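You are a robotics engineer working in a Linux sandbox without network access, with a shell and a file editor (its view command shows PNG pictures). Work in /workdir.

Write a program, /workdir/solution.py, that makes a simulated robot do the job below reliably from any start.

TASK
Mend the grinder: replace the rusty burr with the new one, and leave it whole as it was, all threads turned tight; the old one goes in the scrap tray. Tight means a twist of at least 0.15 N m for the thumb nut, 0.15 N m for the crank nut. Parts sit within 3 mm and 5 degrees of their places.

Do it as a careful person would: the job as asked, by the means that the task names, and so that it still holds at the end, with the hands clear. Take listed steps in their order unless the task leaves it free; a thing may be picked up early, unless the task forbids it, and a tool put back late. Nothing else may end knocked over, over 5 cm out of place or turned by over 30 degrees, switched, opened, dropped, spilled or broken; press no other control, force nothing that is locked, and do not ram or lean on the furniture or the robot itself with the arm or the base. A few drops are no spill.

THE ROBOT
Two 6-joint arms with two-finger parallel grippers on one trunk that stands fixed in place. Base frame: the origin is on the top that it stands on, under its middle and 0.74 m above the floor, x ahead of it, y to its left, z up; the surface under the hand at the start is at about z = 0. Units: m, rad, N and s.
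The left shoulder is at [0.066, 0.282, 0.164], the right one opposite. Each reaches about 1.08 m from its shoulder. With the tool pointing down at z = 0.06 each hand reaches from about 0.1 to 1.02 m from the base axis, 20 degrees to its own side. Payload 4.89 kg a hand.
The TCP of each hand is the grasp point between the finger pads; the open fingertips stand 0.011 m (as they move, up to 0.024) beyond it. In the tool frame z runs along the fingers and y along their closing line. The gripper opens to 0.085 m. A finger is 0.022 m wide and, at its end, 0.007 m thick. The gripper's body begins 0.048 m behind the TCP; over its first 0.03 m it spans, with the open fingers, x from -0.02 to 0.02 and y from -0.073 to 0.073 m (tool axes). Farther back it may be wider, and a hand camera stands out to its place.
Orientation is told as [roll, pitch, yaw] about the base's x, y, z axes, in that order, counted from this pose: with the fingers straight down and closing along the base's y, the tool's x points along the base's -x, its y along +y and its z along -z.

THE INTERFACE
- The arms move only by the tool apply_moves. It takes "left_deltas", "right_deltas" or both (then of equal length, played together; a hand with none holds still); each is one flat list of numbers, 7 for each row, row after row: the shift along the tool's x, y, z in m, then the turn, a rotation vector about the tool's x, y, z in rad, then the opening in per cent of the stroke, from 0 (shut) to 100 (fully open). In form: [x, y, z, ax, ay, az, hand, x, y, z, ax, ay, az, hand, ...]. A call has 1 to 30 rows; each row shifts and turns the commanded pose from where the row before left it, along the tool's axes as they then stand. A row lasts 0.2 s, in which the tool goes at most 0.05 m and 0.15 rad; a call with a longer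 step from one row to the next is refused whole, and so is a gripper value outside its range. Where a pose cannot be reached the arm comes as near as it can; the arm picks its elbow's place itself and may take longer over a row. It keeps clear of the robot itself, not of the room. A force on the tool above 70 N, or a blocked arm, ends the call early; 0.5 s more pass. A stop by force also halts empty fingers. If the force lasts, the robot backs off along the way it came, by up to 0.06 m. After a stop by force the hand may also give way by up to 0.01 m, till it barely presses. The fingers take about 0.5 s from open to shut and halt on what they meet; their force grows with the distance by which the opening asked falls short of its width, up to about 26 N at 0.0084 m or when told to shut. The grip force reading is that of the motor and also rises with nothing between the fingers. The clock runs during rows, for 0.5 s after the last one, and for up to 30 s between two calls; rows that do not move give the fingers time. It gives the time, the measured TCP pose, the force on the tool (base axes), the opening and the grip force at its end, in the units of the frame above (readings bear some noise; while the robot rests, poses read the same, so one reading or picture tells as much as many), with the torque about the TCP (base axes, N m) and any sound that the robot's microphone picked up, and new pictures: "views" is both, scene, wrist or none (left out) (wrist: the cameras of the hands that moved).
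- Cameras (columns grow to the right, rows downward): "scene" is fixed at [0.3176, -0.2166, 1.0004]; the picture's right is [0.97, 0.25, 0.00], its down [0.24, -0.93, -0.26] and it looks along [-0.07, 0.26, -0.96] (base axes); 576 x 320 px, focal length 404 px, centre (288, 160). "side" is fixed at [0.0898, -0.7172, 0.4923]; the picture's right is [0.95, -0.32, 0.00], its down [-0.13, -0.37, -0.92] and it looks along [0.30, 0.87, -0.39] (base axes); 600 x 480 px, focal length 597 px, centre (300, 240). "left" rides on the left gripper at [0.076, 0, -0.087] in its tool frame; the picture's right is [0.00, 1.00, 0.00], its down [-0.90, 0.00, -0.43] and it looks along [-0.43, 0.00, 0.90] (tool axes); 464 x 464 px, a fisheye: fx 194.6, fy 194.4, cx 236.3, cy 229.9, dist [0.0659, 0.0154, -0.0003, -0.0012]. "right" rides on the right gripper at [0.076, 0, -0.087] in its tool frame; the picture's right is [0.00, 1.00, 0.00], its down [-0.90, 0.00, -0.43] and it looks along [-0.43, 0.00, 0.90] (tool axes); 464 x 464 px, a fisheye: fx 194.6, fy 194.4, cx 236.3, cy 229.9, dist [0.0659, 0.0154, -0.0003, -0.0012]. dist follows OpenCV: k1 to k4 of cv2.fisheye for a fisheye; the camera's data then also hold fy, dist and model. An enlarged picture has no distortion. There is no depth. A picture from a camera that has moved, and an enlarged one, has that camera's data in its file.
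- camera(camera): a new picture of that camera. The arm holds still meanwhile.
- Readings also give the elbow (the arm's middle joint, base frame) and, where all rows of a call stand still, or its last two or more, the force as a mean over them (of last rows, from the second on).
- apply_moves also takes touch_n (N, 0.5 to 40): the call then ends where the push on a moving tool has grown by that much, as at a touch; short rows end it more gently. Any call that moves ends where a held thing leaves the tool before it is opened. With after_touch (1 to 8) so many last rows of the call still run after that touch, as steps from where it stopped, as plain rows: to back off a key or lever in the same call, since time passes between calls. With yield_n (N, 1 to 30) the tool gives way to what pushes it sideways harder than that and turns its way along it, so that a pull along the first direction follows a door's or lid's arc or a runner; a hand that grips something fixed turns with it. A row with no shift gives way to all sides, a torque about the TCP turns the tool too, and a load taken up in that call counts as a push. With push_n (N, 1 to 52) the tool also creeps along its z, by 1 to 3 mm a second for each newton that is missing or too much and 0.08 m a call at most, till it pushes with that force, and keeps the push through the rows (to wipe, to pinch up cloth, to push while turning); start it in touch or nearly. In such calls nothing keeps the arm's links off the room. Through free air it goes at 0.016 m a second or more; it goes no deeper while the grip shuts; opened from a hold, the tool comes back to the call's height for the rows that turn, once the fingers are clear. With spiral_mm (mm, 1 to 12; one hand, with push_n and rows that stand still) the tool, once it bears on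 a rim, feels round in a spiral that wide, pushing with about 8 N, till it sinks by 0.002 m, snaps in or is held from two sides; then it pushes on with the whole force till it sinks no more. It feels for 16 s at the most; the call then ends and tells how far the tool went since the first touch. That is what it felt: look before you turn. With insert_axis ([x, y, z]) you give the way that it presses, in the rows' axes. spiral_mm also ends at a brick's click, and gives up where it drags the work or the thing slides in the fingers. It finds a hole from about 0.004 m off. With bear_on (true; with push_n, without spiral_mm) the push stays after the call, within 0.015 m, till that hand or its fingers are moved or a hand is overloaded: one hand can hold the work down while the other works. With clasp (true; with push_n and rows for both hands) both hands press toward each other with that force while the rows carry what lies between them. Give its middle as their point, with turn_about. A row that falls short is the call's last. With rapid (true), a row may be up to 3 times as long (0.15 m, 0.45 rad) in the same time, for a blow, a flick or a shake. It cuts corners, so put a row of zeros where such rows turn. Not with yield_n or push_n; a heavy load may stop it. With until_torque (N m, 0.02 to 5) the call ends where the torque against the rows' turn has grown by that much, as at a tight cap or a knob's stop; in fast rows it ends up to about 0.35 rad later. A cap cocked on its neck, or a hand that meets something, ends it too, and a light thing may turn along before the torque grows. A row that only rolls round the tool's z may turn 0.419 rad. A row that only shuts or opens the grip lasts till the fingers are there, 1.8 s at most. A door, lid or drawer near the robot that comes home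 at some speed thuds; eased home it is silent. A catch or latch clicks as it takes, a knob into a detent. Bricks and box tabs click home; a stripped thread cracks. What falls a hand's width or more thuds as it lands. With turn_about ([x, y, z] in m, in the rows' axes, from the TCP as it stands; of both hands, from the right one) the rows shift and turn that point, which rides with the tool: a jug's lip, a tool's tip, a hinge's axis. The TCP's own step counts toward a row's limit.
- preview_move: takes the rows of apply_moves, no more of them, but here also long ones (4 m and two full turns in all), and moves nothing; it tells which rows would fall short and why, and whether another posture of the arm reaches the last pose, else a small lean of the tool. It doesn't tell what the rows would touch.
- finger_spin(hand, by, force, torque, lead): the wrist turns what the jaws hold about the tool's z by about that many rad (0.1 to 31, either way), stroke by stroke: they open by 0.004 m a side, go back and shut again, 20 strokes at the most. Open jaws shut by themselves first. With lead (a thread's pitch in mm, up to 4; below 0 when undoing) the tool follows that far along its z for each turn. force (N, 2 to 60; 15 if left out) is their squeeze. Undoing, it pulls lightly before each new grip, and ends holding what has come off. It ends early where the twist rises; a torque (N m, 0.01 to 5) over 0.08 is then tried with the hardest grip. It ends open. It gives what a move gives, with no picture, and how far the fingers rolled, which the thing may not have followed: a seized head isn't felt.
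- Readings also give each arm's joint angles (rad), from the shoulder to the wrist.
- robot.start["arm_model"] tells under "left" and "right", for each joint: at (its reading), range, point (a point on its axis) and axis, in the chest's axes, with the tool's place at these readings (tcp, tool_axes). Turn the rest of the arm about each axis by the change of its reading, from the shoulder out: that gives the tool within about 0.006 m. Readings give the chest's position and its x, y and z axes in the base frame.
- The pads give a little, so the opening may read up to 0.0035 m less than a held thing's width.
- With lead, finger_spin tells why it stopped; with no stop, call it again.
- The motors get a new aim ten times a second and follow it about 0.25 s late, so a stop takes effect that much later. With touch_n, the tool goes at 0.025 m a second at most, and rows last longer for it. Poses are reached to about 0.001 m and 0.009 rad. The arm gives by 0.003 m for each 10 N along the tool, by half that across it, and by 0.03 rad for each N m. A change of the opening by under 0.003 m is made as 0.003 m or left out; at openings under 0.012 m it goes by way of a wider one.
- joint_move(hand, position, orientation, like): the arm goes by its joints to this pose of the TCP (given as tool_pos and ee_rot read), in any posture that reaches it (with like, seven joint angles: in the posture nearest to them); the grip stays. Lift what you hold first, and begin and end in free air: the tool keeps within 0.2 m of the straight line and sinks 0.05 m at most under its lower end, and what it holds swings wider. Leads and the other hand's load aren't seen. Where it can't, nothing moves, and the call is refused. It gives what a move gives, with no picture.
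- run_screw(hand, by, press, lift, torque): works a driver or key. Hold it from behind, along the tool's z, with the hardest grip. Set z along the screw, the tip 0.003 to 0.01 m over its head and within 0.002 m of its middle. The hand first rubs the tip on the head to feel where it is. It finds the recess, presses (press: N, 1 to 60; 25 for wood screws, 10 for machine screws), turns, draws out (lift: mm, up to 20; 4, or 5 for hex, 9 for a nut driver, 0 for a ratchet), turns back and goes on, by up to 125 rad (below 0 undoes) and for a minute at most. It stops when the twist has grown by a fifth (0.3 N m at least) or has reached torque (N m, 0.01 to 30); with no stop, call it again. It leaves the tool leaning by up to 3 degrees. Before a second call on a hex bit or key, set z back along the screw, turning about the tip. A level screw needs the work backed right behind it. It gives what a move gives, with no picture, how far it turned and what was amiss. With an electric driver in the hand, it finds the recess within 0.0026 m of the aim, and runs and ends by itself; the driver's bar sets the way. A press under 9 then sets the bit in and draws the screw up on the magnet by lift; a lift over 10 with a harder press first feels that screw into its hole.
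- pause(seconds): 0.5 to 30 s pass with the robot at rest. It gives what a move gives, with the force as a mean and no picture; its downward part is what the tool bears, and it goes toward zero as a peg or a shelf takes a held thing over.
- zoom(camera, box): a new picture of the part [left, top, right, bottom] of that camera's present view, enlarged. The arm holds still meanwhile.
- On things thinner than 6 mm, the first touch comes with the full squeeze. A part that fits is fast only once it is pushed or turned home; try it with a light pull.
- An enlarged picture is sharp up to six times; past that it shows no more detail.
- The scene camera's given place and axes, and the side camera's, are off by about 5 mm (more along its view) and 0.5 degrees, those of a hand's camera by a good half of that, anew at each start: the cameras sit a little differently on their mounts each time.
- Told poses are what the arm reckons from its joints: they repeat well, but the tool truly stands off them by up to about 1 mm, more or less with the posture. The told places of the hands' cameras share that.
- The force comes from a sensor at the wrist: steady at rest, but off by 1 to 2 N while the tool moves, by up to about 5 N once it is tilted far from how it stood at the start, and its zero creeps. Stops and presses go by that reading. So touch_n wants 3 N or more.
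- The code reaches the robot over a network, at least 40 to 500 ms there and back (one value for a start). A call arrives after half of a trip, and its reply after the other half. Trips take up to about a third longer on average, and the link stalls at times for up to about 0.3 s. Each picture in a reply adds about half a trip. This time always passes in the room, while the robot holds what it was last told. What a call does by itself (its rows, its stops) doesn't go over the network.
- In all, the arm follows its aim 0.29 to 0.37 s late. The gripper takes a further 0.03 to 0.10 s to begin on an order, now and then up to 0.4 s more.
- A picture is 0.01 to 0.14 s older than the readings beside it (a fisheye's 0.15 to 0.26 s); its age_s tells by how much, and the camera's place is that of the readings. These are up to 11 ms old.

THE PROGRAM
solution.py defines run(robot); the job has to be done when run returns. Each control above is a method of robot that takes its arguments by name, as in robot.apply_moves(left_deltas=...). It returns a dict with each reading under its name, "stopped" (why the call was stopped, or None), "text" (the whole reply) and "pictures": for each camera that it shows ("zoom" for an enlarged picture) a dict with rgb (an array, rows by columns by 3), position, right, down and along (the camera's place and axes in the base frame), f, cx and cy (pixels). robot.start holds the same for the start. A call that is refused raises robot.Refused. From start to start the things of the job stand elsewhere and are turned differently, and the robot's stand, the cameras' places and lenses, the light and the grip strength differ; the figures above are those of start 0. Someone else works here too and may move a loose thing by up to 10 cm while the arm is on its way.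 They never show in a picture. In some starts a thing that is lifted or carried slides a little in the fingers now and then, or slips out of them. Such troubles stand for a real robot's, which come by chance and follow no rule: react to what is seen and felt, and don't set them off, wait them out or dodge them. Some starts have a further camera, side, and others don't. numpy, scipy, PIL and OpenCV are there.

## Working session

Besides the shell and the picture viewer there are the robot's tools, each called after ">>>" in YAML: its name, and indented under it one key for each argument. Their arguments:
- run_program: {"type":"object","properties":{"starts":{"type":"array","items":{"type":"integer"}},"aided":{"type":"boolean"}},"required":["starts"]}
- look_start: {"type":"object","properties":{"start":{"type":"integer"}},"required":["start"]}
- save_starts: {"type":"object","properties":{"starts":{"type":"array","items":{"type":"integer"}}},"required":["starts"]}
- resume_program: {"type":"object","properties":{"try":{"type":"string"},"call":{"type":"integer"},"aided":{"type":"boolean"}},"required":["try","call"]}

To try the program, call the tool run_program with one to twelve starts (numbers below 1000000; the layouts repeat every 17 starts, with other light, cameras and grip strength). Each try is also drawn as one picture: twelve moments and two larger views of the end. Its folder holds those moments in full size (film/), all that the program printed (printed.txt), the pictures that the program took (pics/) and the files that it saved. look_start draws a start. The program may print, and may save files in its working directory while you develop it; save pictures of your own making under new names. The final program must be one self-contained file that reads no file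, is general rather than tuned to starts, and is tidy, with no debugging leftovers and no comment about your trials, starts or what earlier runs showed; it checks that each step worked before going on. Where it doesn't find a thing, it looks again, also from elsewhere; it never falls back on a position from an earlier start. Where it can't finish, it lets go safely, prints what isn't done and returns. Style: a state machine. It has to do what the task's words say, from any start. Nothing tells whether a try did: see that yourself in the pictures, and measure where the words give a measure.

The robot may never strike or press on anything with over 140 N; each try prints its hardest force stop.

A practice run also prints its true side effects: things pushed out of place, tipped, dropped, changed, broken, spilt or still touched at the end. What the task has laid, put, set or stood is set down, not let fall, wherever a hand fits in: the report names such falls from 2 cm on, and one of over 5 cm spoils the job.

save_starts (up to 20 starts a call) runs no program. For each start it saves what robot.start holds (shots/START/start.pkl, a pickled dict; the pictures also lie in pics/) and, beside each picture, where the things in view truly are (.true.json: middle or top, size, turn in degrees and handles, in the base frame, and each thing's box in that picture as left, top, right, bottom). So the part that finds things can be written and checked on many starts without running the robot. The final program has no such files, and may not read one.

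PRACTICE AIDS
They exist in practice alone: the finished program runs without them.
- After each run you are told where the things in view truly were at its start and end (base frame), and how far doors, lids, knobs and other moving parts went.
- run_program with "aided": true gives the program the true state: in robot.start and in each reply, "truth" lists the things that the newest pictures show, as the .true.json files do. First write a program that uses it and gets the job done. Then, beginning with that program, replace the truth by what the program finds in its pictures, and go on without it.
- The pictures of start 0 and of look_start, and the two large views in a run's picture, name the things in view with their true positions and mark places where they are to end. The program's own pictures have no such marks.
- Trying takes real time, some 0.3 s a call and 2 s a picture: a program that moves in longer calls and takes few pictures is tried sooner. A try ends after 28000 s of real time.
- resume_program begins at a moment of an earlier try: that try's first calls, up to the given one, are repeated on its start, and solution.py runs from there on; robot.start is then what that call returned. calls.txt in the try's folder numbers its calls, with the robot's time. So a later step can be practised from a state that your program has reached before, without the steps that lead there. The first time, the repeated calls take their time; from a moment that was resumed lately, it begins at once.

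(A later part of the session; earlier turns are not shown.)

```bash
cd /workdir && cat src/40_shape.py src/50_arm.py
```

```text
# ---------------------------------------------------------------- the room that things and arms take

ARM_BASES = {'left': vec(0.06, 0.42, 0.164), 'right': vec(0.06, -0.42, 0.164)}
UPPER_ARM, FOREARM, WRIST_OFFSET, WRIST_LINK, HAND_LENGTH = 0.425, 0.392, 0.133, 0.1, 0.242
STROKE, ROLL_LIMIT = 0.085, 3.0
POLE = beads((0, 0, 0.02), (0, 0, 0.62), 0.055, 11)
FIXTURES = np.vstack([POLE] + [beads(at_height(base, 0.02), base, 0.072, 4) for base in ARM_BASES.values()])


def gap(spheres, others):
    """The least distance between two sets of spheres; either may be a run of sets."""
    a, b = spheres[..., :, None, :], others[..., None, :, :]
    return float((np.linalg.norm(a[..., :3] - b[..., :3], axis=-1) - a[..., 3] - b[..., 3]).min(initial=1.0))


def placed(spheres, pose):
    return np.column_stack([pose.apply(spheres[:, :3]), spheres[:, 3]])


def fingertip(width):
    """How far the fingers reach beyond the TCP."""
    return 0.024 - 0.013 * (width / STROKE) ** 2


def gripper_blocks(width):
    tip, y = fingertip(width), width / 2
    one = [(0.012, y, y + 0.008, -0.02, tip + 0.001), (0.015, y + 0.004, y + 0.02, -0.05, tip - 0.02)]
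    fingers = [Block((-x, near, back), (x, far, front)) for x, inner, outer, back, front in one
               for near, far in ((inner, outer), (-outer, -inner))]
    return fingers + [Block((-0.02, -0.04, -0.2), (0.02, 0.04, -0.048))]


def lowest_fingertip(tool, width):
    corners = [(x, y, fingertip(width)) for x in (-0.011, 0.011) for y in (-width / 2 - 0.007, width / 2 + 0.007)]
    return tool.apply(corners)[:, 2].min()


def finger_spheres(width):
    tip, y = fingertip(width), width / 2
    one = vec((0.008, y + 0.0035, tip - 0.003, 0.0036), (-0.008, y + 0.0035, tip - 0.003, 0.0036),
              (0.0055, y + 0.004, tip - 0.008, 0.006), (-0.0055, y + 0.004, tip - 0.008, 0.006),
              (0, y + 0.006, tip - 0.022, 0.011), (0, y + 0.016, tip - 0.044, 0.016),
              (0, y + 0.02, tip - 0.064, 0.02))
    return np.vstack([one, one * [1, -1, 1, 1]])


HAND_SPHERES = vec((0, 0.025, -0.066, 0.024), (0, -0.025, -0.066, 0.024), (0, 0, -0.105, 0.04),
                   (0, 0, -0.145, 0.042), (0.082, 0, -0.098, 0.02), (0.055, 0, -0.125, 0.018),
                   (-0.042, 0, -0.085, 0.017), (-0.042, 0, -0.11, 0.017))


class Posture:
    """How an arm stands, elbow up, for each of a run of tool poses."""

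    def __init__(self, side, poses):
        self.places, self.axes = np.array([pose.p for pose in poses]), np.array([pose.R for pose in poses])
        base, outward = ARM_BASES[side], 1 if side == 'left' else -1
        fingers = self.axes[:, :, 2]
        wrist = self.places - HAND_LENGTH * fingers
        x, y, _ = (wrist - base).T
        self.azimuth = np.arctan2(y, x) + outward * np.arcsin(np.minimum(WRIST_OFFSET / np.hypot(x, y), 1))
        ahead = np.column_stack([np.cos(self.azimuth), np.sin(self.azimuth), np.zeros(len(poses))])
        across = np.cross(UP, ahead)
        link = np.cross(fingers, across)
        square = np.linalg.norm(link, axis=1)
        link /= square[:, None]
        knuckle = wrist - WRIST_LINK * link
        out, up = ((knuckle - base) * ahead).sum(1), knuckle[:, 2] - base[2]
        elbow = np.arccos(np.clip((out ** 2 + up ** 2 - UPPER_ARM ** 2 - FOREARM ** 2)
                                  / (2 * UPPER_ARM * FOREARM), -1, 1))
        lift = np.arctan2(out, up) - np.arctan2(FOREARM * np.sin(elbow), UPPER_ARM + FOREARM * np.cos(elbow))
        nod = lift + elbow + np.arctan2(link[:, 2], (link * ahead).sum(1))
        self.roll = np.unwrap(np.arctan2(-(link * self.axes[:, :, 1]).sum(1), -(link * self.axes[:, :, 0]).sum(1)))
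        self.slack = float(np.min([ROLL_LIMIT - np.abs(self.roll), 2.8 - elbow, elbow - 0.3, lift + 1.5, 1.8 - lift,
                                   nod + 1.0, 4.6 - nod, 2.8 - np.abs(self.azimuth), square - 0.4,
                                   10 * (np.hypot(x, y) - WRIST_OFFSET - 0.03)]))
        inward = -outward * across
        joint = base + UPPER_ARM * (np.sin(lift)[:, None] * ahead + np.cos(lift)[:, None] * UP)
        self.upper = np.hstack([self.bar(base + 0.145 * inward, joint + 0.145 * inward, 0.058, 7),
                                self.bar(base + 0.08 * inward, base + 0.145 * inward, 0.066, 2)])
        self.fore = self.bar(joint, knuckle - WRIST_OFFSET * inward, 0.046, 8)
        self.wrist = np.hstack([self.bar(knuckle - 0.065 * inward, knuckle - 0.015 * link, 0.045, 2),
                                self.bar(wrist - 0.02 * fingers, wrist + 0.055 * fingers, 0.045, 3)])

    @staticmethod
    def bar(a, b, radius, count):
        centres = np.linspace(a, b, count, axis=1)
        return np.concatenate([centres, np.full((*centres.shape[:2], 1), radius)], axis=-1)

    def carried(self, spheres):
        """Spheres given in the tool's axes, at each pose."""
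        centres = self.places[:, None] + spheres[:, :3] @ self.axes.transpose(0, 2, 1)
        return np.concatenate([centres, np.broadcast_to(spheres[:, 3:], (*centres.shape[:2], 1))], axis=-1)


class Scene:
    """Where the things were last seen, which parts ride on the grinder, and how far each nut is on its thread."""

    def __init__(self):
        self.poses = {}
        self.mounted = {SPINDLE, OLD_BURR, HOPPER, CRANK, *NUTS}
        self.turns = dict.fromkeys(NUTS, THREAD_TURNS)

    def move_box(self, pose):
        change = pose @ self.poses[BOX].inverse()
        for thing in (self.mounted | {BOX}) & set(self.poses):
            self.poses[thing] = change @ self.poses[thing]

    def seat(self, part):
        """Where a part belongs, as the box and the spindle now stand."""
        box, spindle = self.poses[BOX], self.poses[SPINDLE]
        if part is HOPPER:
            return box.shifted(UP * BOX_TOP)
        if part in THUMB_NUTS:
            side = Pose.upright(UP * THUMB_NUT_TOP, math.pi * THUMB_NUTS.index(part))
            return box @ side @ Pose.upright((STUD_RADIUS, 0, 0))
        height = {CRANK_NUT: CRANK_NUT_TOP, CRANK: HUB_TOP}.get(part, BURR_TOP)
        return Pose.upright(at_height(spindle.p, height), spindle.yaw)

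    def entry(self, part):
        """How far above its seat a part comes clear of the spindle or of its stud."""
        top = STUD_TOP if part in THUMB_NUTS else SPINDLE_TOP
        return top - self.seat(part).p[2] - part.shape.points[:, 2].min()

    def hangs(self, part, pose):
        """Whether a part at that pose is on the spindle or on its stud."""
        offset = pose.p - self.seat(part).p
        return (pose.tilt < 0.45 and math.hypot(*offset[:2]) < (0.015 if part is HOPPER else 0.006)
                and -0.008 < offset[2] < self.entry(part) + 0.003)

    def seated(self, part):
        """Whether a part is home; a crank droops till its nut is on."""
        pose, seat = self.poses[part], self.seat(part)
        rise = PITCH * (THREAD_TURNS - self.turns[part]) if part in NUTS else 0.0
        return (abs(pose.p[2] - seat.p[2] - rise) < 0.004 and flat_distance(pose.p, seat.p) < 0.004
                and pose.tilt < (0.21 if part is CRANK else 0.09))

    def over(self, thing, point, margin=0.0):
        """Whether the point lies over the thing's block."""
        middle, half = thing.block
        return bool((np.abs((self.poses[thing] @ middle).inverse().apply(point)) < half + margin)[:2].all())

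    def room(self, spheres, ignore=()):
        """The least distance from the spheres to a thing."""
        things = [thing for thing in self.poses if thing not in ignore]
        least = gap(spheres, np.vstack([NOTHING] + [placed(thing.spheres, self.poses[thing]) for thing in things]))
        for thing in things:
            if thing.block:
                middle, half = thing.block
                beyond = np.abs((self.poses[thing] @ middle).inverse().apply(spheres[..., :3])) - half
                distance = np.linalg.norm(np.maximum(beyond, 0), axis=-1) + np.minimum(beyond.max(-1), 0)
                least = min(least, float((distance - spheres[..., 3]).min(initial=1.0)))
        return least


# ---------------------------------------------------------------- an arm, its gripper and its camera

ROWS_PER_CALL = 30
ROUTE_MARGIN = 0.015
WORK_CENTRE = vec(0.34, 0, 0)
HOMES = {'left': tool_pose((0.42, 0.42, 0.40), 0), 'right': tool_pose((0.42, -0.38, 0.40), 0)}


class Link:
    """The robot, and its newest readings."""

    def __init__(self, robot):
        self.robot = robot
        self.readings = dict(robot.start)

    def call(self, control, **arguments):
        try:
            reply = getattr(self.robot, control)(**arguments)
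        except self.robot.Refused as refusal:
            raise Trouble(f'{control} was refused: {refusal}')
        self.readings.update(reply)
        return reply


class Arm:
    def __init__(self, link, scene, side):
        self.link, self.scene, self.side = link, scene, side
        self.other = None
        self.aim = self.pose
        self.station = HOMES[side]
        self.width = min(self.reading('opening'), STROKE)
        self.load, self.hold, self.span = None, None, 0.0
        self.refused = []
        self.lens = View(link.readings['pictures'][side])
        self.mount = self.pose.inverse() @ self.lens.told
        self.correction = ORIGIN
        self.table_tone = None
        self.at_rest = True

    # readings

    def reading(self, name):
        return self.link.readings[f'{self.side}_{name}']

    @property
    def pose(self):
        return Pose(vec(*self.reading('tool_pos')),
                    Rotation.from_euler('xyz', self.reading('ee_rot')).as_matrix() @ TOOL_DOWN)

    def rest(self):
        if not self.at_rest:
            self.link.call('pause', seconds=0.5)
            self.at_rest = True

    def force(self):
        self.rest()
        return vec(*self.reading('wrist_force'))

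    def twist(self):
        self.rest()
        return self.reading('torque')[2]

    def picture(self, points=None, margin=0.0):
        """A new picture; with points, an enlarged one that shows them with about that margin."""
        self.rest()
        if points is None:
            picture = self.link.call('camera', camera=self.side)['pictures'][self.side]
        else:
            local = (self.pose @ self.mount @ self.correction).inverse().apply(np.atleast_2d(points))
            pixels = self.lens.centre + self.lens.focal * image_plane(local, self.lens.dist)
            half = np.ptp(pixels, axis=0).max() / 2 + self.lens.focal[0] * margin / np.linalg.norm(local.mean(0))
            half = np.clip(half, 39, 150)
            u, v = np.clip((pixels.min(0) + pixels.max(0)) / 2, half, len(self.lens.rgb) - half)
            box = [int(round(bound)) for bound in (u - half, v - half, u + half, v + half)]
            picture = self.link.call('zoom', camera=self.side, box=box)['pictures']['zoom']
        return View(picture, self.correction, self.pose, gripper_blocks(self.reading('opening')))

    # planning

    def spheres(self, pose):
        posture = Posture(self.side, [pose])
        hand = posture.carried(np.vstack([HAND_SPHERES, finger_spheres(self.width)]))
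        return np.hstack([hand, posture.wrist, posture.fore, posture.upper])[0]

    def room(self, poses, width=None, ignore=(), working=True):
        """The clearance along a run of tool poses; below zero where the arm cannot stand so.

        At working poses the fingers need only not touch, and the other arm counts as at its station.
        """
        posture = Posture(self.side, poses)
        if posture.slack < (0.05 if working else 0.0) or any(alike(a, b) for a in self.refused for b in poses):
            return -1.0
        ignore = (*ignore, self.load)
        fingers = posture.carried(finger_spheres(self.width if width is None else width))
        body = np.hstack([posture.carried(HAND_SPHERES), posture.wrist])
        outer = np.hstack([fingers, body])
        if working:
            if self.scene.room(fingers, ignore) < 0.001 or (outer @ vec(0, 0, 1, -1)).min() < -0.0005:
                return -1.0
        else:
            load = placed(self.load.spheres, self.hold) if self.load else NOTHING
            body = outer = np.hstack([outer, posture.carried(load)])
        links = np.hstack([posture.fore, posture.upper])
        other = self.other.spheres(self.other.station if working else self.other.aim)
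        return min(self.scene.room(np.hstack([body, links]), ignore),
                   1.0 if working else float((outer @ vec(0, 0, 1, -1)).min()),
                   gap(np.hstack([body, links]), other) - 0.02, gap(fingers, other[len(HAND_SPHERES) + fingers.shape[1]:]) - 0.03,
                   gap(outer, FIXTURES), gap(links, POLE) + 0.025,
                   gap(outer, posture.upper) - 0.028, gap(posture.carried(HAND_SPHERES), posture.fore[:, :6]))

    def route(self, start, goal):
        """The lowest free way to the goal: straight up, across, straight down."""
        def room(poses):
            return self.room(poses, working=False)

        least_up, least_down = (min(ROUTE_MARGIN, room([pose])) - 0.003 for pose in (start, goal))
        top = max(start.p[2], goal.p[2])
        for height in (*(top + np.arange(0, 0.36, 0.025)), *np.arange(top - 0.025, 0.1, -0.025)):
            over_start, over_goal = (Pose(at_height(pose.p, height), pose.R) for pose in (start, goal))
            up, down = glide(start, over_start), glide(over_goal, goal)
            if room(up) < least_up or room(down) < least_down:
                continue
            for bulge, whole_turns in itertools.product((0, 0.08, 0.16), (0, 1, -1)):
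                across = glide(over_start, over_goal, whole_turns=whole_turns)
                if bulge:
                    middle = across[(len(across) - 1) // 2].shifted(vec(bulge, 0, 0))
                    across = glide(over_start, middle) + glide(middle, over_goal)
                if room([over_start] + across) >= ROUTE_MARGIN:
                    return up + [over_start] + across + [over_goal] + down
        raise NoRoom(f'the {self.side} arm finds no free way')

    def neutral_yaw(self, point):
        """The yaw of an upright tool at that point with its last joint in the middle of its range."""
        return float(Posture(self.side, [tool_pose(point, 0)]).azimuth[0])

    def effort(self, goal):
        """Roughly how many rows it takes to get there."""
        rolls = [Posture(self.side, [pose]).roll[0] for pose in (self.aim, goal)]
        return max(np.linalg.norm(goal.p - self.aim.p) / 0.04, abs(rolls[0] - rolls[1]) / 0.14)

    # moving

    def play(self, poses, widths=None, **stops):
        """Go through the poses, one a row; returns why the move was stopped, or None."""
        widths = widths or [self.width] * len(poses)
        for first in range(0, len(poses), ROWS_PER_CALL):
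            rows, aim = [], self.aim
            for pose, width in zip(poses[first:first + ROWS_PER_CALL], widths[first:]):
                step, aim = aim.inverse() @ pose, pose
                rows += [round(float(v), 6) for v in (*step.p, *rotvec_of(step.R), 100 * width / STROKE)]
            stopped = self.link.call('apply_moves', **{f'{self.side}_deltas': rows}, **stops)['stopped']
            self.aim, self.width, self.at_rest = self.pose if stopped else aim, width, False
            if stopped:
                return stopped
        return None

    def follow(self, poses):
        """Go through free air; if the arm does not get there, try the rest of the way once more."""
        goal = poses[-1]
        for _ in range(2):
            stopped = self.play(poses)
            self.check_load()
            if stopped:
                raise Trouble(f'the {self.side} arm was {stopped}')
            if math.dist(self.pose.p, goal.p) < 0.008:
                return
            self.rest()
            self.aim = self.pose
            poses = glide(self.aim, goal, 0.02)
        self.refused.append(goal)
        raise Trouble(f'the {self.side} arm fell short')

    def move(self, goal, step=0.03):
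        self.follow(glide(self.aim, goal, step))

    def rise(self, height, step=0.03):
        self.move(self.aim.shifted(UP * height), step)

    def reach(self, goal, step=0.02):
        """Move there, and take out what the joints leave over."""
        self.move(goal, step)
        for _ in range(3):
            self.rest()
            error = goal.inverse() @ self.pose
            askew = np.linalg.norm(rotvec_of(error.R)) > 0.005
            if np.linalg.norm(error.p) < 0.0004 and not askew:
                break
            self.aim = Pose((self.pose.p + goal.p) / 2, self.pose.R if askew else goal.R)
            self.move(goal)

    def feel(self, goal, step=0.001, force=4.0):
        """Creep toward the goal; true if something was touched on the way."""
        return self.play(glide(self.aim, goal, step), touch_n=force) is not None

    def travel(self, goal):
        """Send the other arm to its station, and go there; by way of home if there is no direct way."""
        moves = [(self.other, self.other.station)] * (math.dist(self.other.aim.p, self.other.station.p) > 0.02)
        for arm, end in moves + [(self, goal)]:
            if arm.at_rest and np.linalg.norm(rotvec_of(arm.aim.R.T @ arm.pose.R)) > 0.01:
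                arm.aim = arm.pose
            try:
                way = arm.route(arm.aim, end)
            except NoRoom:
                way = arm.route(arm.aim, HOMES[arm.side]) + arm.route(HOMES[arm.side], end)
            arm.follow(way)

    def roll(self, angle, rise=0.0, rate=0.4, width=None, **stops):
        """Turn about the upright tool's axis, anticlockwise from above; a new width is set first."""
        count = max(1, math.ceil(abs(angle) / rate))
        poses = [self.aim @ Pose.upright(-UP * rise * i / count, -angle * i / count) for i in range(count + 1)]
        if Posture(self.side, poses).slack < 0:
            raise Trouble(f'the {self.side} wrist cannot turn that far')
        if width is None:
            return self.play(poses[1:], **stops)
        self.width = width
        return self.play(poses, **stops)

    def roll_open(self, angle, height, width):
        """Let go, and turn back to that true height; the commanded height creeps from grip to grip."""
        self.aim, rise = Pose(at_height(self.aim.p, self.pose.p[2]), self.aim.R), height - self.pose.p[2]
        if abs(rise) > 0.0008:
            self.play([self.aim, self.aim.shifted(UP * rise)], [width, width])
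            rise = 0.0
        self.roll(angle, rise, width=width)

    def open(self, width):
        self.load = None
        if abs(min(width, STROKE) - self.width) > 0.001:
            self.play([self.aim], [min(width, STROKE)])

    def grip(self, part, span=None):
        self.span = span or part.width
        self.play([self.aim], [0.0])
        self.check_grip(part)

    def holds(self):
        return -0.005 < self.reading('opening') - self.span < 0.003

    def check_grip(self, part):
        if not self.holds():
            raise Trouble(f'the {part.name} is not in the {self.side} fingers')

    def check_load(self):
        if self.load:
            self.scene.poses[self.load] = self.pose @ self.hold
            self.check_grip(self.load)

    def take(self, part):
        """The gripped part now goes with the hand."""
        self.load, self.hold = part, self.pose.inverse() @ self.scene.poses[part]
        self.scene.mounted.discard(part)

    def carrying_to(self, pose):
        """The tool pose that brings the load to that pose."""
        return pose @ self.hold.inverse()

    # looking

    def viewpoint(self, point, height):
        """A tool pose with the camera that high over the point, or as nearly over it as there is room."""
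        inward = unit(at_height(WORK_CENTRE - point, 0))
        options = []
        for offset in (UP * 0, UP * 0.06, inward * 0.07, inward * 0.14 + UP * 0.1):
            poses = [Pose(point + UP * height + offset - axes @ self.mount.p, axes)
                     for axes in (tool_axes(yaw, pitch) for pitch in (0.0, 0.45) for yaw in tool_yaw(self.aim) + turns(TURN, 12))]
            options += sorted(poses, key=lambda pose: self.effort(pose) + 200 * (1 + pose.axis[2]))
        return choose(options, self.room_to_pass, f'place for the {self.side} camera to look from', ample=0.018)

    def look_down(self, point, height, size):
        """An enlarged picture from above the point."""
        self.travel(self.viewpoint(point, height))
        return self.picture(point, size)

    def room_to_pass(self, pose):
        """The clearance at a pose that a route is to end at."""
        posture = Posture(self.side, [pose])
        load = placed(self.load.spheres, self.hold) if self.load else NOTHING
        ends = posture.carried(np.vstack([finger_spheres(self.width), load]))
        return min(self.room([pose]), self.scene.room(ends, [self.load]))


def alike(a, b):
    return np.linalg.norm(a.p - b.p) < 0.03 and np.trace(a.R.T @ b.R) > 2.75


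def choose(options, room, what, ample=0.025, least=0.004, further=()):
    """The first option with ample room, else the roomiest; further are more costly measures of its room."""
    best, most = None, least
    for option in options:
        clearance = room(option)
        for measure in further:
            if clearance > most:
                clearance = min(clearance, measure(option))
        if clearance >= ample:
            return option
        if clearance > most:
            best, most = option, clearance
    if best is None:
        raise NoRoom(f'there is no {what}')
    return best
```

```bash
cd /workdir && cat src/65_hands.py
```

```text
# ---------------------------------------------------------------- handling

SPOTS = [vec(x, y, 0) for x in np.arange(0.1, 0.61, 0.025) for y in np.arange(-0.4, 0.41, 0.025)]
KNOB_LEAN, KNOB_YAWS = -1.13, -0.96 + 0.17 * vec(0, -1, 1, -2, 2, -3, 3, -4, 4, -5, -6, -7)
CRANK_NUT_STROKE, THUMB_NUT_STROKE = 5.6, 1.24
PROOF_TWIST, FIRM_TWIST = 0.18, 0.34


class Hands:
    """Plans and makes the moves that handle the parts."""

    def __init__(self, scene, arms, eyes):
        self.scene, self.poses, self.eyes = scene, scene.poses, eyes
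        self.arms = self.left, self.right = arms
        self.sectors = {}

    # planning

    def hand_at(self, part, pose, grasp, span):
        """The tool's pose for a grasp, raised if the fingertips would meet what the part lies on."""
        tool = pose @ grasp
        if part in self.scene.mounted:
            return tool
        lowest = min(lowest_fingertip(tool, span) - 0.001, lowest_fingertip(tool, span + FINGER_PLAY) - 0.002)
        return tool.shifted(UP * max(0.0, part.foot(pose) - lowest))

    def sector(self, arm, nut_):
        """The widest range of yaws in which the hand has room on a mounted nut: (middle, span).

        At a thumb nut the fingers have to close roughly along the hopper's rim.
        """
        seat = self.scene.seat(nut_)
        if nut_ is CRANK_NUT:
            return arm.neutral_yaw(seat.p), CRANK_NUT_STROKE * (arm is self.left)
        key = arm, nut_, *np.round(seat.p, 2)
        if key not in self.sectors:
            below = set(self.poses) - {SPINDLE, LEAFLET}
            runs = [[0.0]]
            for side in (math.pi, 0):
                yaws = around(seat.yaw + side, THUMB_NUT_STROKE / 2, 17)
                groups = itertools.groupby(yaws, lambda yaw: arm.room([on_nut(nut_, seat, yaw)], 0.035, below) > 0.005)
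                runs += [list(run) for free, run in groups if free]
            run = max(runs, key=len)
            self.sectors[key] = (run[0] + run[-1]) / 2, run[-1] - run[0]
        return self.sectors[key]

    def pick_room(self, arm, part, pose, grasp, span):
        tool = self.hand_at(part, pose, grasp, span)
        if math.dist(tool.p, (pose @ grasp).p) > 0.005:
            return -1.0
        return arm.room([tool, tool.backed(0.04), tool.shifted(UP * 0.03)], span + FINGER_PLAY, [part])

    def work_room(self, arm, part, grasp, pose):
        """The clearance for a hand that puts a part on or takes it off at that pose; for a nut, by the stroke."""
        if part in NUTS:
            return 0.021 * self.sector(arm, part)[1]
        way = self.scene.entry(part) + 0.02 if self.scene.hangs(part, pose) else 0.04
        tools = [(pose @ grasp).shifted(UP * z) for z in np.linspace(0, way, 3)]
        return arm.room(tools, part.width + 0.012, [part, TRAY, *self.scene.mounted])

    def destinations(self, part):
        if part is OLD_BURR:
            return [part.lying(rotation(UP * yaw), at_height(self.poses[TRAY].p, TRAY_FLOOR)) for yaw in turns(TURN, 16)]
        seat = self.scene.seat(part)
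        if part is CRANK:
            return [nearest_twin(seat, Pose.upright(seat.p, KNOB_YAWS[0]), TURN / 4)]
        return [seat.spun(yaw) for yaw in turns(TURN, 4 if part is NEW_BURR else 1)]

    def plan(self, part, pose, destinations, ample=0.025):
        """The arm and grasp with room to take the part at that pose and to bring it to one of the destinations."""
        def room(option):
            arm, grasp = option
            if self.scene.hangs(part, pose):
                taking = self.work_room(arm, part, grasp, pose)
            else:
                taking = self.pick_room(arm, part, pose, grasp, part.width)
            if taking < 0 or not destinations:
                return taking
            return min(taking, max(self.work_room(arm, part, grasp, place) for place in destinations))

        options = [(arm, grasp) for arm in (self.arms[::-1] if part is OLD_BURR else self.arms)
                   for grasp in sorted(usual_grasps(part), key=lambda grasp: arm.effort(pose @ grasp))]
        return choose(options, room, f'way to grip the {part.name}', ample)

    def free_place(self, arm, part, grasp, span, axes):
        """A pose on the table with those axes, at any yaw, where the hand can leave the part and take it again."""
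        start = self.poses[part].apply(part.middle)
        outward = 1 if arm is self.left else -1
        spots = sorted(SPOTS, key=lambda spot: flat_distance(spot, start) - 0.2 * np.clip(outward * (spot - start)[1], -0.1, 0.1))
        attitudes = [part.lying(rotation(UP * 0.52 * step) @ axes, np.zeros(3)) for step in (0, 1, -1, 2, -2, 3, -3, 4, -4, 6)]
        onward = onward_grasps(part, axes)
        burr_room = placed(NEW_BURR.spheres, self.poses[NEW_BURR]) if NEW_BURR in self.poses and part is not NEW_BURR else NOTHING

        def for_part(pose):
            spheres = placed(part.spheres, pose)
            return min(self.scene.room(spheres, [part]) - 0.015, gap(spheres, FIXTURES) - 0.07, gap(spheres, burr_room) - 0.07)

        def for_hand(pose):
            tool = (pose @ grasp).shifted(UP * 0.004)
            return arm.room([tool, tool.backed(0.05), tool.shifted(UP * 0.08)], span + 0.03, [part]) - 0.01

        def for_righting(pose):
            rolled = [pose.shifted(0.012 * side * np.cross(UP, pose.axis)) for side in (1, -1)]
            return max(min(self.pick_room(taker, part, place, way, part.handle[-1]) for place in rolled)
                       for way in onward for taker in self.arms)

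        def for_fitting(pose):
            try:
                self.plan(part, pose, self.destinations(part), 0.006)
            except NoRoom:
                return -1.0
            return 1.0

        return choose((attitude.shifted(spot) for spot in spots for attitude in attitudes), for_part,
                      f'free place for the {part.name}', 0.018, further=(for_hand, for_righting if onward else for_fitting))

    # picking up and setting down

    def approach(self, arm, part, grasp, span, look=True):
        """Hover by the part, measure it again, and bring the open fingers round it."""
        arm.open(span + FINGER_PLAY)
        tool = self.hand_at(part, self.poses[part], grasp, span)
        try:
            arm.travel(choose((tool.backed(back) for back in (0.04, 0.055, 0.07, 0.09, 0.12)), arm.room_to_pass,
                              f'way to the {part.name}', ample=ROUTE_MARGIN, least=0.0))
        except NoRoom:
            arm.refused += [tool] * (part not in self.scene.mounted)
            raise
        if look:
            self.eyes.sight(arm, part)
            tool = self.hand_at(part, self.poses[part], grasp, span)
        arm.reach(tool.backed(0.024 if part in BURRS else 0.016))
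        if not arm.feel(tool, step=0.004, force=6):
            arm.reach(tool)
        elif math.dist(arm.pose.p, tool.p) < 0.003:
            arm.move(arm.aim.backed(0.002))
        else:
            raise Trouble(f'the fingers met something at the {part.name}')

    def lift(self, arm, part):
        """Lift the gripped part, warily while it is on the spindle or on its stud."""
        way = 0.0
        if part in self.scene.mounted:
            way = max(0.0, self.scene.seat(part).p[2] + self.scene.entry(part) - self.poses[part].p[2]) + 0.004
        arm.take(part)
        start = arm.aim
        if way and arm.feel(start.shifted(UP * way), step=0.004, force=9):
            arm.check_load()
            raise Trouble(f'the {part.name} does not come free')
        arm.move(start.shifted(UP * (way + 0.016)), 0.012)

    def pick(self, arm, part, grasp, span, look=True):
        self.approach(arm, part, grasp, span, look)
        arm.grip(part, span)
        self.lift(arm, part)

    def lower(self, arm, pose, step):
        """Lower the load toward a pose till it bears; returns how far above that pose it has stopped."""
        arm.feel(arm.carrying_to(pose.shifted(-UP * 0.002)), step, force=5)
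        arm.check_load()
        return self.poses[arm.load].p[2] - pose.p[2]

    def let_go(self, arm, part):
        """Open, draw back, and see how the part stands; one that lies on its side may roll, and is looked for later."""
        arm.open(arm.span + 0.014)
        arm.move(arm.aim.backed(0.045), 0.015)
        if self.poses[part].tilt < 0.7:
            self.eyes.sight(arm, part, LOOSE)

    def set_down(self, arm, pose):
        part = arm.load
        arm.travel(arm.carrying_to(pose.shifted(UP * (0.03 if self.scene.over(TRAY, pose.p) else 0.018))))
        self.eyes.measure_load(arm)
        arm.reach(arm.carrying_to(pose.shifted(UP * 0.007)))
        if self.lower(arm, pose, 0.001) > 0.0045:
            self.eyes.measure_load(arm)
            if self.poses[part].p[2] - pose.p[2] > 0.006:
                self.poses[Thing('obstacle', None, part.spheres)] = pose
                raise Trouble(f'the {part.name} met something before it stood')
        self.poses[part] = pose
        self.let_go(arm, part)
        seen = self.poses[part]
        if pose.tilt < 0.02 and seen.tilt < 0.1 and part is not CRANK:
            self.poses[part] = Pose.upright(at_height(seen.p, pose.p[2]), seen.yaw)

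    def lay_down(self, arm):
        """As a last resort: straight down till the load bears, and let go."""
        try:
            arm.feel(Pose(at_height(arm.aim.p, 0.02), arm.aim.R), step=0.005, force=6)
            arm.open(arm.span + 0.014)
            arm.move(arm.aim.backed(0.06))
        except Trouble as trouble:
            print(f'Letting go: {trouble}')

    def park(self, arm):
        """Set the load down on a free patch of the table, lying as it is held."""
        axes = nearest_rest(arm.load, self.poses[arm.load])
        self.set_down(arm, self.free_place(arm, arm.load, arm.hold.inverse(), arm.span, axes))

    def stand_up(self, part):
        """Bring a part that lies badly to a free patch: upright if one grasp can do that, else on its side."""
        pose = self.poses[part]
        ways = itertools.chain(((part.handle[-1], righting_grasps(part, pose, tilt)) for tilt in resting_tilts(part)),
                               [(part.length, [(grasp, nearest_rest(part, pose)) for grasp in end_grasps(part, pose)])])
        for span, grasps in ways:
            options = ((arm, grasp, axes) for grasp, axes in grasps for arm in self.arms
                       if self.pick_room(arm, part, pose, grasp, span) > 0.003)
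            for arm, grasp, axes in itertools.islice(options, 6):
                try:
                    place = self.free_place(arm, part, grasp, span, axes)
                except NoRoom:
                    continue
                self.pick(arm, part, grasp, span)
                return self.set_down(arm, place)
        raise NoRoom(f'there is no way to take up the {part.name}')

    def insert(self, arm, seat, entry):
        """Lower the load onto its seat from that height above it, feeling for the way if it catches."""
        part = arm.load
        arm.travel(arm.carrying_to(seat.shifted(UP * (entry + 0.022))))
        self.eyes.measure_load(arm)
        arm.reach(arm.carrying_to(seat.shifted(UP * (entry + 0.005))))
        twist = 0.015 if part is HOPPER else 0.05
        targets = [seat, seat]
        for size in (1, 2):
            targets += [seat.spun(side * size * twist) for side in (1, -1) if part not in NUTS]
            targets += [seat.shifted(0.001 * size * heading(turn)) for turn in turns(TURN, 6)]
        unloaded, nudge = arm.force(), np.zeros(3)
        for attempt, target in enumerate(targets):
            if attempt:
                arm.rise(0.003)
                if attempt % 4 == 1:
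                    self.eyes.measure_load(arm)
                arm.reach(arm.carrying_to(target.shifted(nudge + UP * (self.poses[part].p[2] - seat.p[2]))))
                push = at_height(arm.force() - unloaded, 0)
                if np.linalg.norm(push) > 2.5:
                    nudge = nudge + 0.0015 * unit(push)
                    arm.move(arm.aim.shifted(0.0015 * unit(push)))
            if self.lower(arm, target.shifted(nudge), 0.002) < 0.0018:
                self.scene.mounted.add(part)
                return
        raise Trouble(f'the {part.name} does not go onto its seat')

    def come_away(self, arm):
        """Get clear of things after a trouble. A load that is still in the fingers, and free, stays there."""
        part = arm.load
        if part and arm.holds():
            if self.scene.hangs(part, self.poses[part]):
                self.scene.mounted.add(part)
            try:
                return self.lift(arm, part)
            except Trouble:
                self.scene.mounted.add(part)
        arm.open(max(arm.width, arm.reading('opening') + 0.012))
        if arm.room([arm.aim], working=False) < ROUTE_MARGIN:
            arm.feel(arm.aim.backed(0.06), step=0.005, force=12)

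    # the crank as a handle on the spindle

    def swing_crank(self, yaw):
        """Turn the crank to point that way, by its nut and only the way that tightens it."""
        angle = (self.poses[CRANK].yaw - yaw) % TURN
        count = math.ceil(angle / CRANK_NUT_STROKE)
        self.approach_nut(self.left, CRANK_NUT, angle / count / 2)
        for stroke in range(count):
            if stroke:
                self.left.roll(angle / count)
            self.left.grip(CRANK_NUT)
            self.left.roll(-angle / count, rate=0.25)
            self.left.open(CRANK_NUT.width + 0.01)
        self.left.rise(0.045)
        self.eyes.locate_crank(self.left)

    def knob_pose(self, yaw):
        return tool_pose(at_height(self.poses[SPINDLE].p + heading(yaw) * 0.088, 0.216), yaw + math.pi, KNOB_LEAN)

    def knob_room(self, yaw):
        """The clearance for the right hand at the knob, while the left one is at the crank nut."""
        pose = self.knob_pose(yaw)
        self.left.station = on_nut(CRANK_NUT, self.scene.seat(CRANK_NUT), self.sector(self.left, CRANK_NUT)[0])
        room = self.right.room([pose, pose.backed(0.06)], 0.045, [CRANK])
        self.left.station = HOMES['left']
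        return room

    def knob_yaw(self):
        return choose(KNOB_YAWS, self.knob_room, 'way to hold the knob', ample=0.02)

    def knob_in_reach(self):
        yaw = self.poses[CRANK].yaw
        return abs(wrap(yaw - self.knob_yaw())) < 0.25 and self.knob_room(yaw) > 0.002

    def hold_knob(self):
        """The right fingers go round the knob, so that the spindle cannot turn."""
        pose = self.knob_pose(self.poses[CRANK].yaw)
        self.right.open(0.05)
        self.right.travel(pose.backed(0.06))
        self.right.move(pose.backed(0.03))
        if self.right.feel(pose, step=0.005, force=8):
            raise Trouble('the right fingers met something at the knob')
        self.right.open(0.027)
        self.right.station = pose

    def free_knob(self):
        self.right.open(0.05)
        self.right.move(self.right.aim.backed(0.06), 0.015)
        self.right.station = HOMES['right']

    # threads

    def approach_nut(self, arm, nut_, turn):
        """Bring the open fingers round a mounted nut, turned that far from the middle of their stroke."""
        cocked = self.poses[nut_].tilt > 0.1
        pose = self.poses[nut_] = Pose.upright(self.poses[nut_].apply(nut_.middle) - nut_.middle)
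        first = turn if nut_ is CRANK_NUT else 0.0
        grasp = pose.inverse() @ on_nut(nut_, pose, self.sector(arm, nut_)[0] + first)
        self.approach(arm, nut_, grasp, nut_.width, look=not cocked)
        if first != turn:
            arm.roll(turn, width=nut_.width + 0.008)

    def nut_height(self, nut_):
        return self.scene.seat(nut_).p[2] + PITCH * np.clip(THREAD_TURNS - self.scene.turns[nut_], 0, THREAD_TURNS)

    def stroke(self, arm, nut_, angle, rate=0.4, **stops):
        """Grip the nut and turn it anticlockwise, following its thread; returns how far, and whether it resisted."""
        start, before = arm.aim, self.nut_height(nut_)
        self.scene.turns[nut_] -= angle / TURN
        rise = self.nut_height(nut_) - before
        if stops:
            arm.grip(nut_)
            arm.rest()
        arm.span = nut_.width
        resisted = arm.roll(angle, rise, rate, None if stops else 0.0, **stops) is not None
        done = wrap(tool_yaw(arm.aim) - tool_yaw(start) - angle / 2) + angle / 2
        self.scene.turns[nut_] += (angle - done) / TURN
        self.poses[nut_] = Pose.upright(at_height(self.poses[nut_].p, self.nut_height(nut_)))
        arm.check_grip(nut_)
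        return done, resisted

    def turn_back(self, arm, nut_, angle):
        arm.roll_open(-angle, self.nut_height(nut_) + GRIP_HEIGHTS[nut_], nut_.width + 0.008)

    def comes_free(self, arm):
        """Pull lightly on the gripped nut; if the thread still holds it, go back."""
        start, before = arm.aim, arm.force()[2]
        for rise, limit in ((0.003, 3.0), (0.007, 2.0)):
            arm.move(start.shifted(UP * rise), 0.001)
            if before - arm.force()[2] > limit:
                arm.move(start, 0.002)
                return False
        return True

    def unscrew(self, arm, nut_):
        """Turn a nut off stroke by stroke, and lift it away."""
        _, span = self.sector(arm, nut_)
        self.approach_nut(arm, nut_, -span / 2)
        due = -0.3
        while self.scene.turns[nut_] > -7:
            done, _ = self.stroke(arm, nut_, span)
            if self.scene.turns[nut_] <= due:
                if self.comes_free(arm):
                    self.scene.turns[nut_] = 0.0
                    self.poses[nut_] = Pose.upright(arm.pose.p - UP * GRIP_HEIGHTS[nut_])
                    self.lift(arm, nut_)
                    return arm.roll(-span / 2) if nut_ in THUMB_NUTS else None
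                due = self.scene.turns[nut_] - 0.7
            self.turn_back(arm, nut_, done)
        raise Trouble(f'the {nut_.name} does not come off')

    def start_nut(self, arm, seat):
        """Put the held nut onto the start of its thread, and take a fresh grip for the first stroke."""
        nut_ = arm.load
        middle, span = self.sector(arm, nut_)
        yaw = middle + span / 2 * (nut_ is CRANK_NUT)
        held = Pose.upright(seat.p + UP * PITCH * THREAD_TURNS, self.poses[nut_].yaw)
        self.insert(arm, held.spun(yaw - tool_yaw(arm.aim)), 0.006)
        arm.load, self.scene.turns[nut_] = None, 0.0
        if nut_ in THUMB_NUTS:
            self.turn_back(arm, nut_, -span / 2)

    def screw_tight(self, arm, nut_):
        """Run a nut down, then give it firm strokes till it has resisted the proof twist three times."""
        _, span = self.sector(arm, nut_)
        while (to_go := (THREAD_TURNS - 0.3 - self.scene.turns[nut_]) * TURN) > 0.1:
            done, resisted = self.stroke(arm, nut_, -min(span, to_go), until_torque=FIRM_TWIST)
            self.turn_back(arm, nut_, done)
            if resisted:
                break
        proofs = 0
        for _ in range(round(14 / min(span, 0.7))):
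            self.turn_back(arm, nut_, self.stroke(arm, nut_, -min(span, 0.7), 0.08, until_torque=FIRM_TWIST)[0])
            done, resisted = self.stroke(arm, nut_, -min(span, 0.4), 0.06, until_torque=PROOF_TWIST)
            proofs += resisted
            if proofs == 3:
                return
            self.turn_back(arm, nut_, done)
        raise Trouble(f'the {nut_.name} does not grow tight')
```

```bash
cd /workdir && cat src/70_job.py
```

```text
# ---------------------------------------------------------------- the job

class State(Enum):
    SURVEY = auto()
    CALIBRATE = auto()
    FIND_NEW_BURR = auto()
    PLAN = auto()
    UNDO_CRANK_NUT = auto()
    UNDO_THUMB_NUT = auto()
    LIFT_OFF = auto()
    SCRAP_OLD_BURR = auto()
    PUT_ON = auto()
    FIT_THUMB_NUT = auto()
    START_CRANK_NUT = auto()
    FIT_CRANK_NUT = auto()
    FINAL_CHECK = auto()
    RECOVER = auto()
    SEARCH = auto()
    STAND_UP = auto()
    GIVE_UP = auto()
    DONE = auto()


TAKING_OFF = {CRANK_NUT: State.UNDO_CRANK_NUT, CRANK: State.LIFT_OFF, THUMB_NUTS[0]: State.UNDO_THUMB_NUT,
              THUMB_NUTS[1]: State.UNDO_THUMB_NUT, HOPPER: State.LIFT_OFF, NEW_BURR: State.LIFT_OFF}
PUTTING_ON = {NEW_BURR: State.PUT_ON, HOPPER: State.PUT_ON, THUMB_NUTS[0]: State.FIT_THUMB_NUT,
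              THUMB_NUTS[1]: State.FIT_THUMB_NUT, CRANK: State.PUT_ON, CRANK_NUT: State.FIT_CRANK_NUT}
HELD_DOWN_BY = {CRANK: {CRANK_NUT}, HOPPER: {CRANK, *NUTS}, OLD_BURR: {HOPPER, CRANK, *NUTS}, NEW_BURR: {HOPPER, CRANK, *NUTS}}
MOST_TROUBLES, MOST_TROUBLES_A_PART, MOST_REGRASPS = 36, 10, 20


class Job:
    """The state machine. Each state's method does its step, checks it and returns the next state."""

    def __init__(self, robot):
        self.link, self.scene = Link(robot), Scene()
        self.poses, self.mounted = self.scene.poses, self.scene.mounted
        self.arms = self.left, self.right = [Arm(self.link, self.scene, side) for side in ('left', 'right')]
        self.left.other, self.right.other = self.right, self.left
        self.eyes = Eyes(self.scene, self.arms)
        self.hands = Hands(self.scene, self.arms, self.eyes)
        self.state, self.part = State.SURVEY, None
        self.crank_turn = None      # how the crank pointed at first, from the box's bar
        self.lost = {}              # parts to look for, with their last known poses
        self.fallen = set()         # parts that have to be stood up in a free place
        self.askew = set()          # mounted parts that have to come off again
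        self.out_of_reach = set()   # parts that cannot be got at while the hopper is on
        self.tight = set()
        self.troubles = []
        self.regrasps = 0

    def run(self):
        while self.state is not State.DONE:
            self.step()

    def step(self):
        try:
            self.state = getattr(self, self.state.name.lower())()
        except Trouble as trouble:
            print(f'{self.state.name}: {trouble}')
            self.troubles.append(self.part)
            spent = len(self.troubles) >= MOST_TROUBLES or self.troubles.count(self.part) >= MOST_TROUBLES_A_PART
            self.state = State.GIVE_UP if spent else State.RECOVER

    # getting to know the table

    def survey(self):
        self.eyes.survey()
        self.eyes.locate_crank(self.left)
        return State.CALIBRATE

    def calibrate(self):
        for arm in (self.right, self.left):
            self.eyes.calibrate(arm)
        self.eyes.locate_crank(self.left)
        return State.FIND_NEW_BURR

    def find_new_burr(self):
        self.eyes.locate(BOARD)
        if not self.eyes.hunt(NEW_BURR, self.poses[BOARD].p):
            raise Trouble('the new burr is nowhere to be seen')
        self.take_stock(NEW_BURR)
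        self.crank_turn = self.poses[CRANK].yaw - self.poses[BOX].yaw
        return State.PLAN

    def plan(self):
        """Choose the next step, and the part that it is for, from how things stand."""
        if HOPPER not in self.mounted:
            self.out_of_reach.clear()
        must_go = self.askew | ({OLD_BURR} & self.mounted) | ({HOPPER} if self.out_of_reach else set())
        must_go = must_go.union(*(HELD_DOWN_BY.get(part, ()) for part in must_go)) & self.mounted
        steps = [(State.SEARCH, part) for part in self.lost if part not in self.out_of_reach]
        steps += [(State.STAND_UP, part) for part in self.fallen - self.out_of_reach]
        steps += [(state, part) for part, state in TAKING_OFF.items() if part in must_go]
        steps += [(State.SCRAP_OLD_BURR, OLD_BURR)] * (not self.scrapped())
        steps += [(state, part) for part, state in PUTTING_ON.items() if not self.fitted(part)]
        state, self.part = steps[0] if steps else (State.FINAL_CHECK, None)
        return state

    def scrapped(self):
        pose = self.poses.get(OLD_BURR)
        return (pose is not None and OLD_BURR.foot(pose) < TRAY_FLOOR + 0.008
                and self.scene.over(TRAY, pose.apply(OLD_BURR.middle), -0.012))

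    def fitted(self, part):
        return part in self.mounted and part not in self.askew and (part in self.tight or part not in NUTS)

    # taking apart

    def undo_crank_nut(self):
        self.eyes.locate_crank(self.left)
        self.tight.discard(CRANK_NUT)
        self.secure_crank()
        self.hands.unscrew(self.left, CRANK_NUT)
        self.hands.free_knob()
        return self.put_aside(self.left)

    def undo_thumb_nut(self):
        arm, _ = self.hands.plan(self.part, self.poses[self.part], [])
        self.eyes.locate(BOX, arm)
        self.tight.discard(self.part)
        self.hands.unscrew(arm, self.part)
        return self.put_aside(arm)

    def lift_off(self):
        return self.put_aside(self.take_from_spindle([]))

    def scrap_old_burr(self):
        self.eyes.locate(TRAY)
        places = self.hands.destinations(OLD_BURR)
        arm = self.take_from_spindle(places) if OLD_BURR in self.mounted else self.fetch(*self.prepare())
        places.sort(key=lambda place: arm.effort(arm.carrying_to(place)))
        self.hands.set_down(arm, choose(places, lambda place: self.hands.work_room(arm, OLD_BURR, arm.hold.inverse(), place),
                                        'way to the tray'))
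        return State.PLAN

    def take_from_spindle(self, destinations):
        part = self.part
        arm, _ = self.hands.plan(part, self.poses[part], destinations)
        if part in BURRS:
            self.eyes.locate_spindle(arm)
            self.poses[part] = Pose.upright(at_height(self.poses[SPINDLE].p, self.poses[part].p[2]), self.poses[SPINDLE].yaw)
        else:
            self.eyes.locate(BOX, arm)
        arm, grasp = self.hands.plan(part, self.poses[part], destinations)
        self.hands.pick(arm, part, grasp, part.width, look=part not in BURRS)
        return arm

    def put_aside(self, arm):
        self.askew.discard(self.part)
        self.hands.park(arm)
        return State.PLAN

    def secure_crank(self):
        """Have the right hand hold the knob, after swinging the crank round to it if need be."""
        for _ in range(10):
            if self.hands.knob_in_reach():
                return self.hands.hold_knob()
            self.hands.swing_crank(self.hands.knob_yaw())
        raise Trouble('the crank points where its knob cannot be held')

    # putting together

    def prepare(self):
        """The arm and grasp for a loose part; one that cannot be gripped where it lies is moved first."""
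        part = self.part
        if part in BURRS and not self.eyes.inspect(part, self.poses[part]):
            raise Trouble(f'the {part.name} is not where it was')
        try:
            return self.hands.plan(part, self.poses[part], self.hands.destinations(part))
        except NoRoom:
            self.fallen.add(part)
            raise

    def fetch(self, arm, grasp):
        self.hands.pick(arm, self.part, grasp, self.part.width)
        return arm

    def put_on(self):
        """The new burr, the hopper or the crank goes down over the spindle."""
        part = self.part
        self.eyes.locate_spindle(self.left)
        arm, grasp = self.prepare()
        if arm is self.right:
            self.eyes.locate_spindle(arm)
        seat = max(self.hands.destinations(part), key=lambda seat: self.hands.work_room(arm, part, grasp, seat))
        self.hands.insert(self.fetch(arm, grasp), seat, self.scene.entry(part))
        if part is CRANK:
            turn = wrap(self.hands.knob_yaw() - seat.yaw)
            if abs(turn) > 0.15:
                arm.follow([arm.carrying_to(self.poses[CRANK].spun(turn * share)) for share in np.linspace(0.1, 1, 10)])
            self.eyes.point_crank(self.poses[CRANK].yaw)
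        return self.check_seat(arm)

    def fit_thumb_nut(self):
        self.eyes.locate(BOX)
        arm = self.bring_nut()
        self.hands.screw_tight(arm, self.part)
        return self.check_seat(arm)

    def start_crank_nut(self):
        self.eyes.locate_crank(self.left)
        if self.hands.knob_in_reach():
            self.hands.let_go(self.bring_nut(), CRANK_NUT)
        else:
            self.askew.add(CRANK)
        return State.PLAN

    def fit_crank_nut(self):
        if CRANK_NUT not in self.mounted:
            return State.START_CRANK_NUT
        self.eyes.locate_crank(self.left)
        self.secure_crank()
        self.hands.screw_tight(self.bring_nut(), CRANK_NUT)
        state = self.check_seat(self.left)
        self.hands.free_knob()
        return state

    def bring_nut(self):
        """End with the fingers round the nut on its screw, ready for a stroke; returns the arm."""
        nut_ = self.part
        if nut_ in self.mounted:
            arm, _ = self.hands.plan(nut_, self.poses[nut_], [])
            self.hands.approach_nut(arm, nut_, self.hands.sector(arm, nut_)[1] / 2)
        else:
            arm, grasp = self.prepare()
            seat = self.eyes.locate_screw(arm, nut_)
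            self.hands.start_nut(self.fetch(arm, grasp), seat)
        return arm

    def check_seat(self, arm):
        part = self.part
        if part in NUTS:
            self.tight.add(part)
        self.hands.let_go(arm, part)
        if not self.scene.seated(part):
            raise Trouble(f'the {part.name} does not seem to be home')
        return State.PLAN

    def final_check(self):
        """Turn the crank back to where it pointed, see that all is in place, and take the hands away."""
        self.eyes.locate_crank(self.left)
        for _ in range(3):
            if abs(wrap(self.poses[BOX].yaw + self.crank_turn - self.poses[CRANK].yaw)) > 0.06:
                self.hands.swing_crank(self.poses[BOX].yaw + self.crank_turn)
        self.eyes.locate(TRAY)
        self.part = OLD_BURR
        if not (self.eyes.inspect(OLD_BURR, self.poses[OLD_BURR]) and self.scrapped()):
            raise Trouble('the rusty burr is not seen in the tray')
        for arm in self.arms:
            arm.travel(arm.station)
        print('The grinder is mended.')
        return State.DONE

    # when something has gone wrong

    def come_away(self):
        for arm in self.arms:
            self.hands.come_away(arm)
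            arm.station = HOMES[arm.side]

    def recover(self):
        """Get clear, set down what is still held, and else look for the part that was being worked on."""
        self.come_away()
        if self.crank_turn is None:
            return State.SURVEY
        holder = next((arm for arm in self.arms if arm.load), None)
        if holder:
            self.hands.park(holder)
        elif self.part in self.poses:
            self.lost[self.part] = self.poses[self.part]
            if self.part not in self.mounted:
                del self.poses[self.part]
        self.eyes.locate(BOX)
        if holder:
            self.take_stock(self.part)
        return State.PLAN

    def search(self):
        part = self.part
        last, seat = self.poses.get(part, self.lost[part]), self.scene.seat(part)
        guesses = [last] if part.foot(last) < 0.03 or part in self.mounted else []
        if flat_distance(last.p, seat.p) < 0.14 and part not in self.mounted and self.seat_in_view(part):
            guesses.append(nearest_twin(seat, last, part.period))
        if any(self.eyes.inspect(part, guess) for guess in guesses) or self.eyes.hunt(part, last.apply(part.middle)):
            del self.lost[part]
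            self.take_stock(part)
        elif HOPPER in self.mounted and part in NUTS:
            self.mounted.discard(part)
            self.poses.pop(part, None)
            self.out_of_reach.add(part)
        else:
            raise Trouble(f'the {part.name} is nowhere to be seen')
        return State.PLAN

    def seat_in_view(self, part):
        return part not in BURRS or not self.mounted & {HOPPER, *BURRS}

    def take_stock(self, part):
        """Note what has to be done about a part, from the pose that it was last seen in."""
        pose = self.poses[part]
        self.askew.discard(part)
        if self.scene.hangs(part, pose):
            self.mounted.add(part)
            self.fallen.discard(part)
            if part in NUTS and part not in self.tight:
                self.scene.turns[part] = np.clip(THREAD_TURNS - (pose.p[2] - self.scene.seat(part).p[2]) / PITCH, 0, THREAD_TURNS)
            if not self.scene.seated(part) or self.troubles.count(part) >= 3:
                self.askew.add(part)
        else:
            self.mounted.discard(part)
            self.tight.discard(part)
            ground = BOARD_TOP if self.scene.over(BOARD, pose.apply(part.middle), 0.01) else 0.0
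            if (pose.tilt > 0.55 or part.foot(pose) > ground + 0.004) and not (part is OLD_BURR and self.scrapped()):
                self.fallen.add(part)

    def stand_up(self):
        part = self.part
        self.regrasps += 1
        if self.regrasps > MOST_REGRASPS:
            return State.GIVE_UP
        try:
            self.hands.stand_up(part)
        except NoRoom:
            on_grinder = self.scene.over(BOX, self.poses[part].apply(part.middle), 0.01)
            if not (on_grinder and HOPPER in self.mounted) or any(arm.load for arm in self.arms):
                raise
            self.out_of_reach.add(part)
            self.lost[part] = self.poses[part]
            return State.PLAN
        self.fallen.discard(part)
        self.lost[part] = self.poses.pop(part)
        return State.PLAN

    def give_up(self):
        """Set down what is held, take the hands away and say what is left to do."""
        try:
            self.come_away()
            for arm in self.arms:
                if arm.load:
                    self.hands.park(arm)
            for arm in self.arms:
                arm.travel(arm.station)
        except Trouble as trouble:
            print(f'GIVE_UP: {trouble}')
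            for arm in self.arms:
                if arm.load:
                    self.hands.lay_down(arm)
        left = ['the rusty burr is not in the scrap tray'] * (not self.scrapped())
        left += [f'the {part.name} is not fitted' for part in PUTTING_ON if not self.fitted(part)]
        print('Not done: ' + '; '.join(left or ['the final check']))
        return State.DONE


def run(robot):
    Job(robot).run()
```

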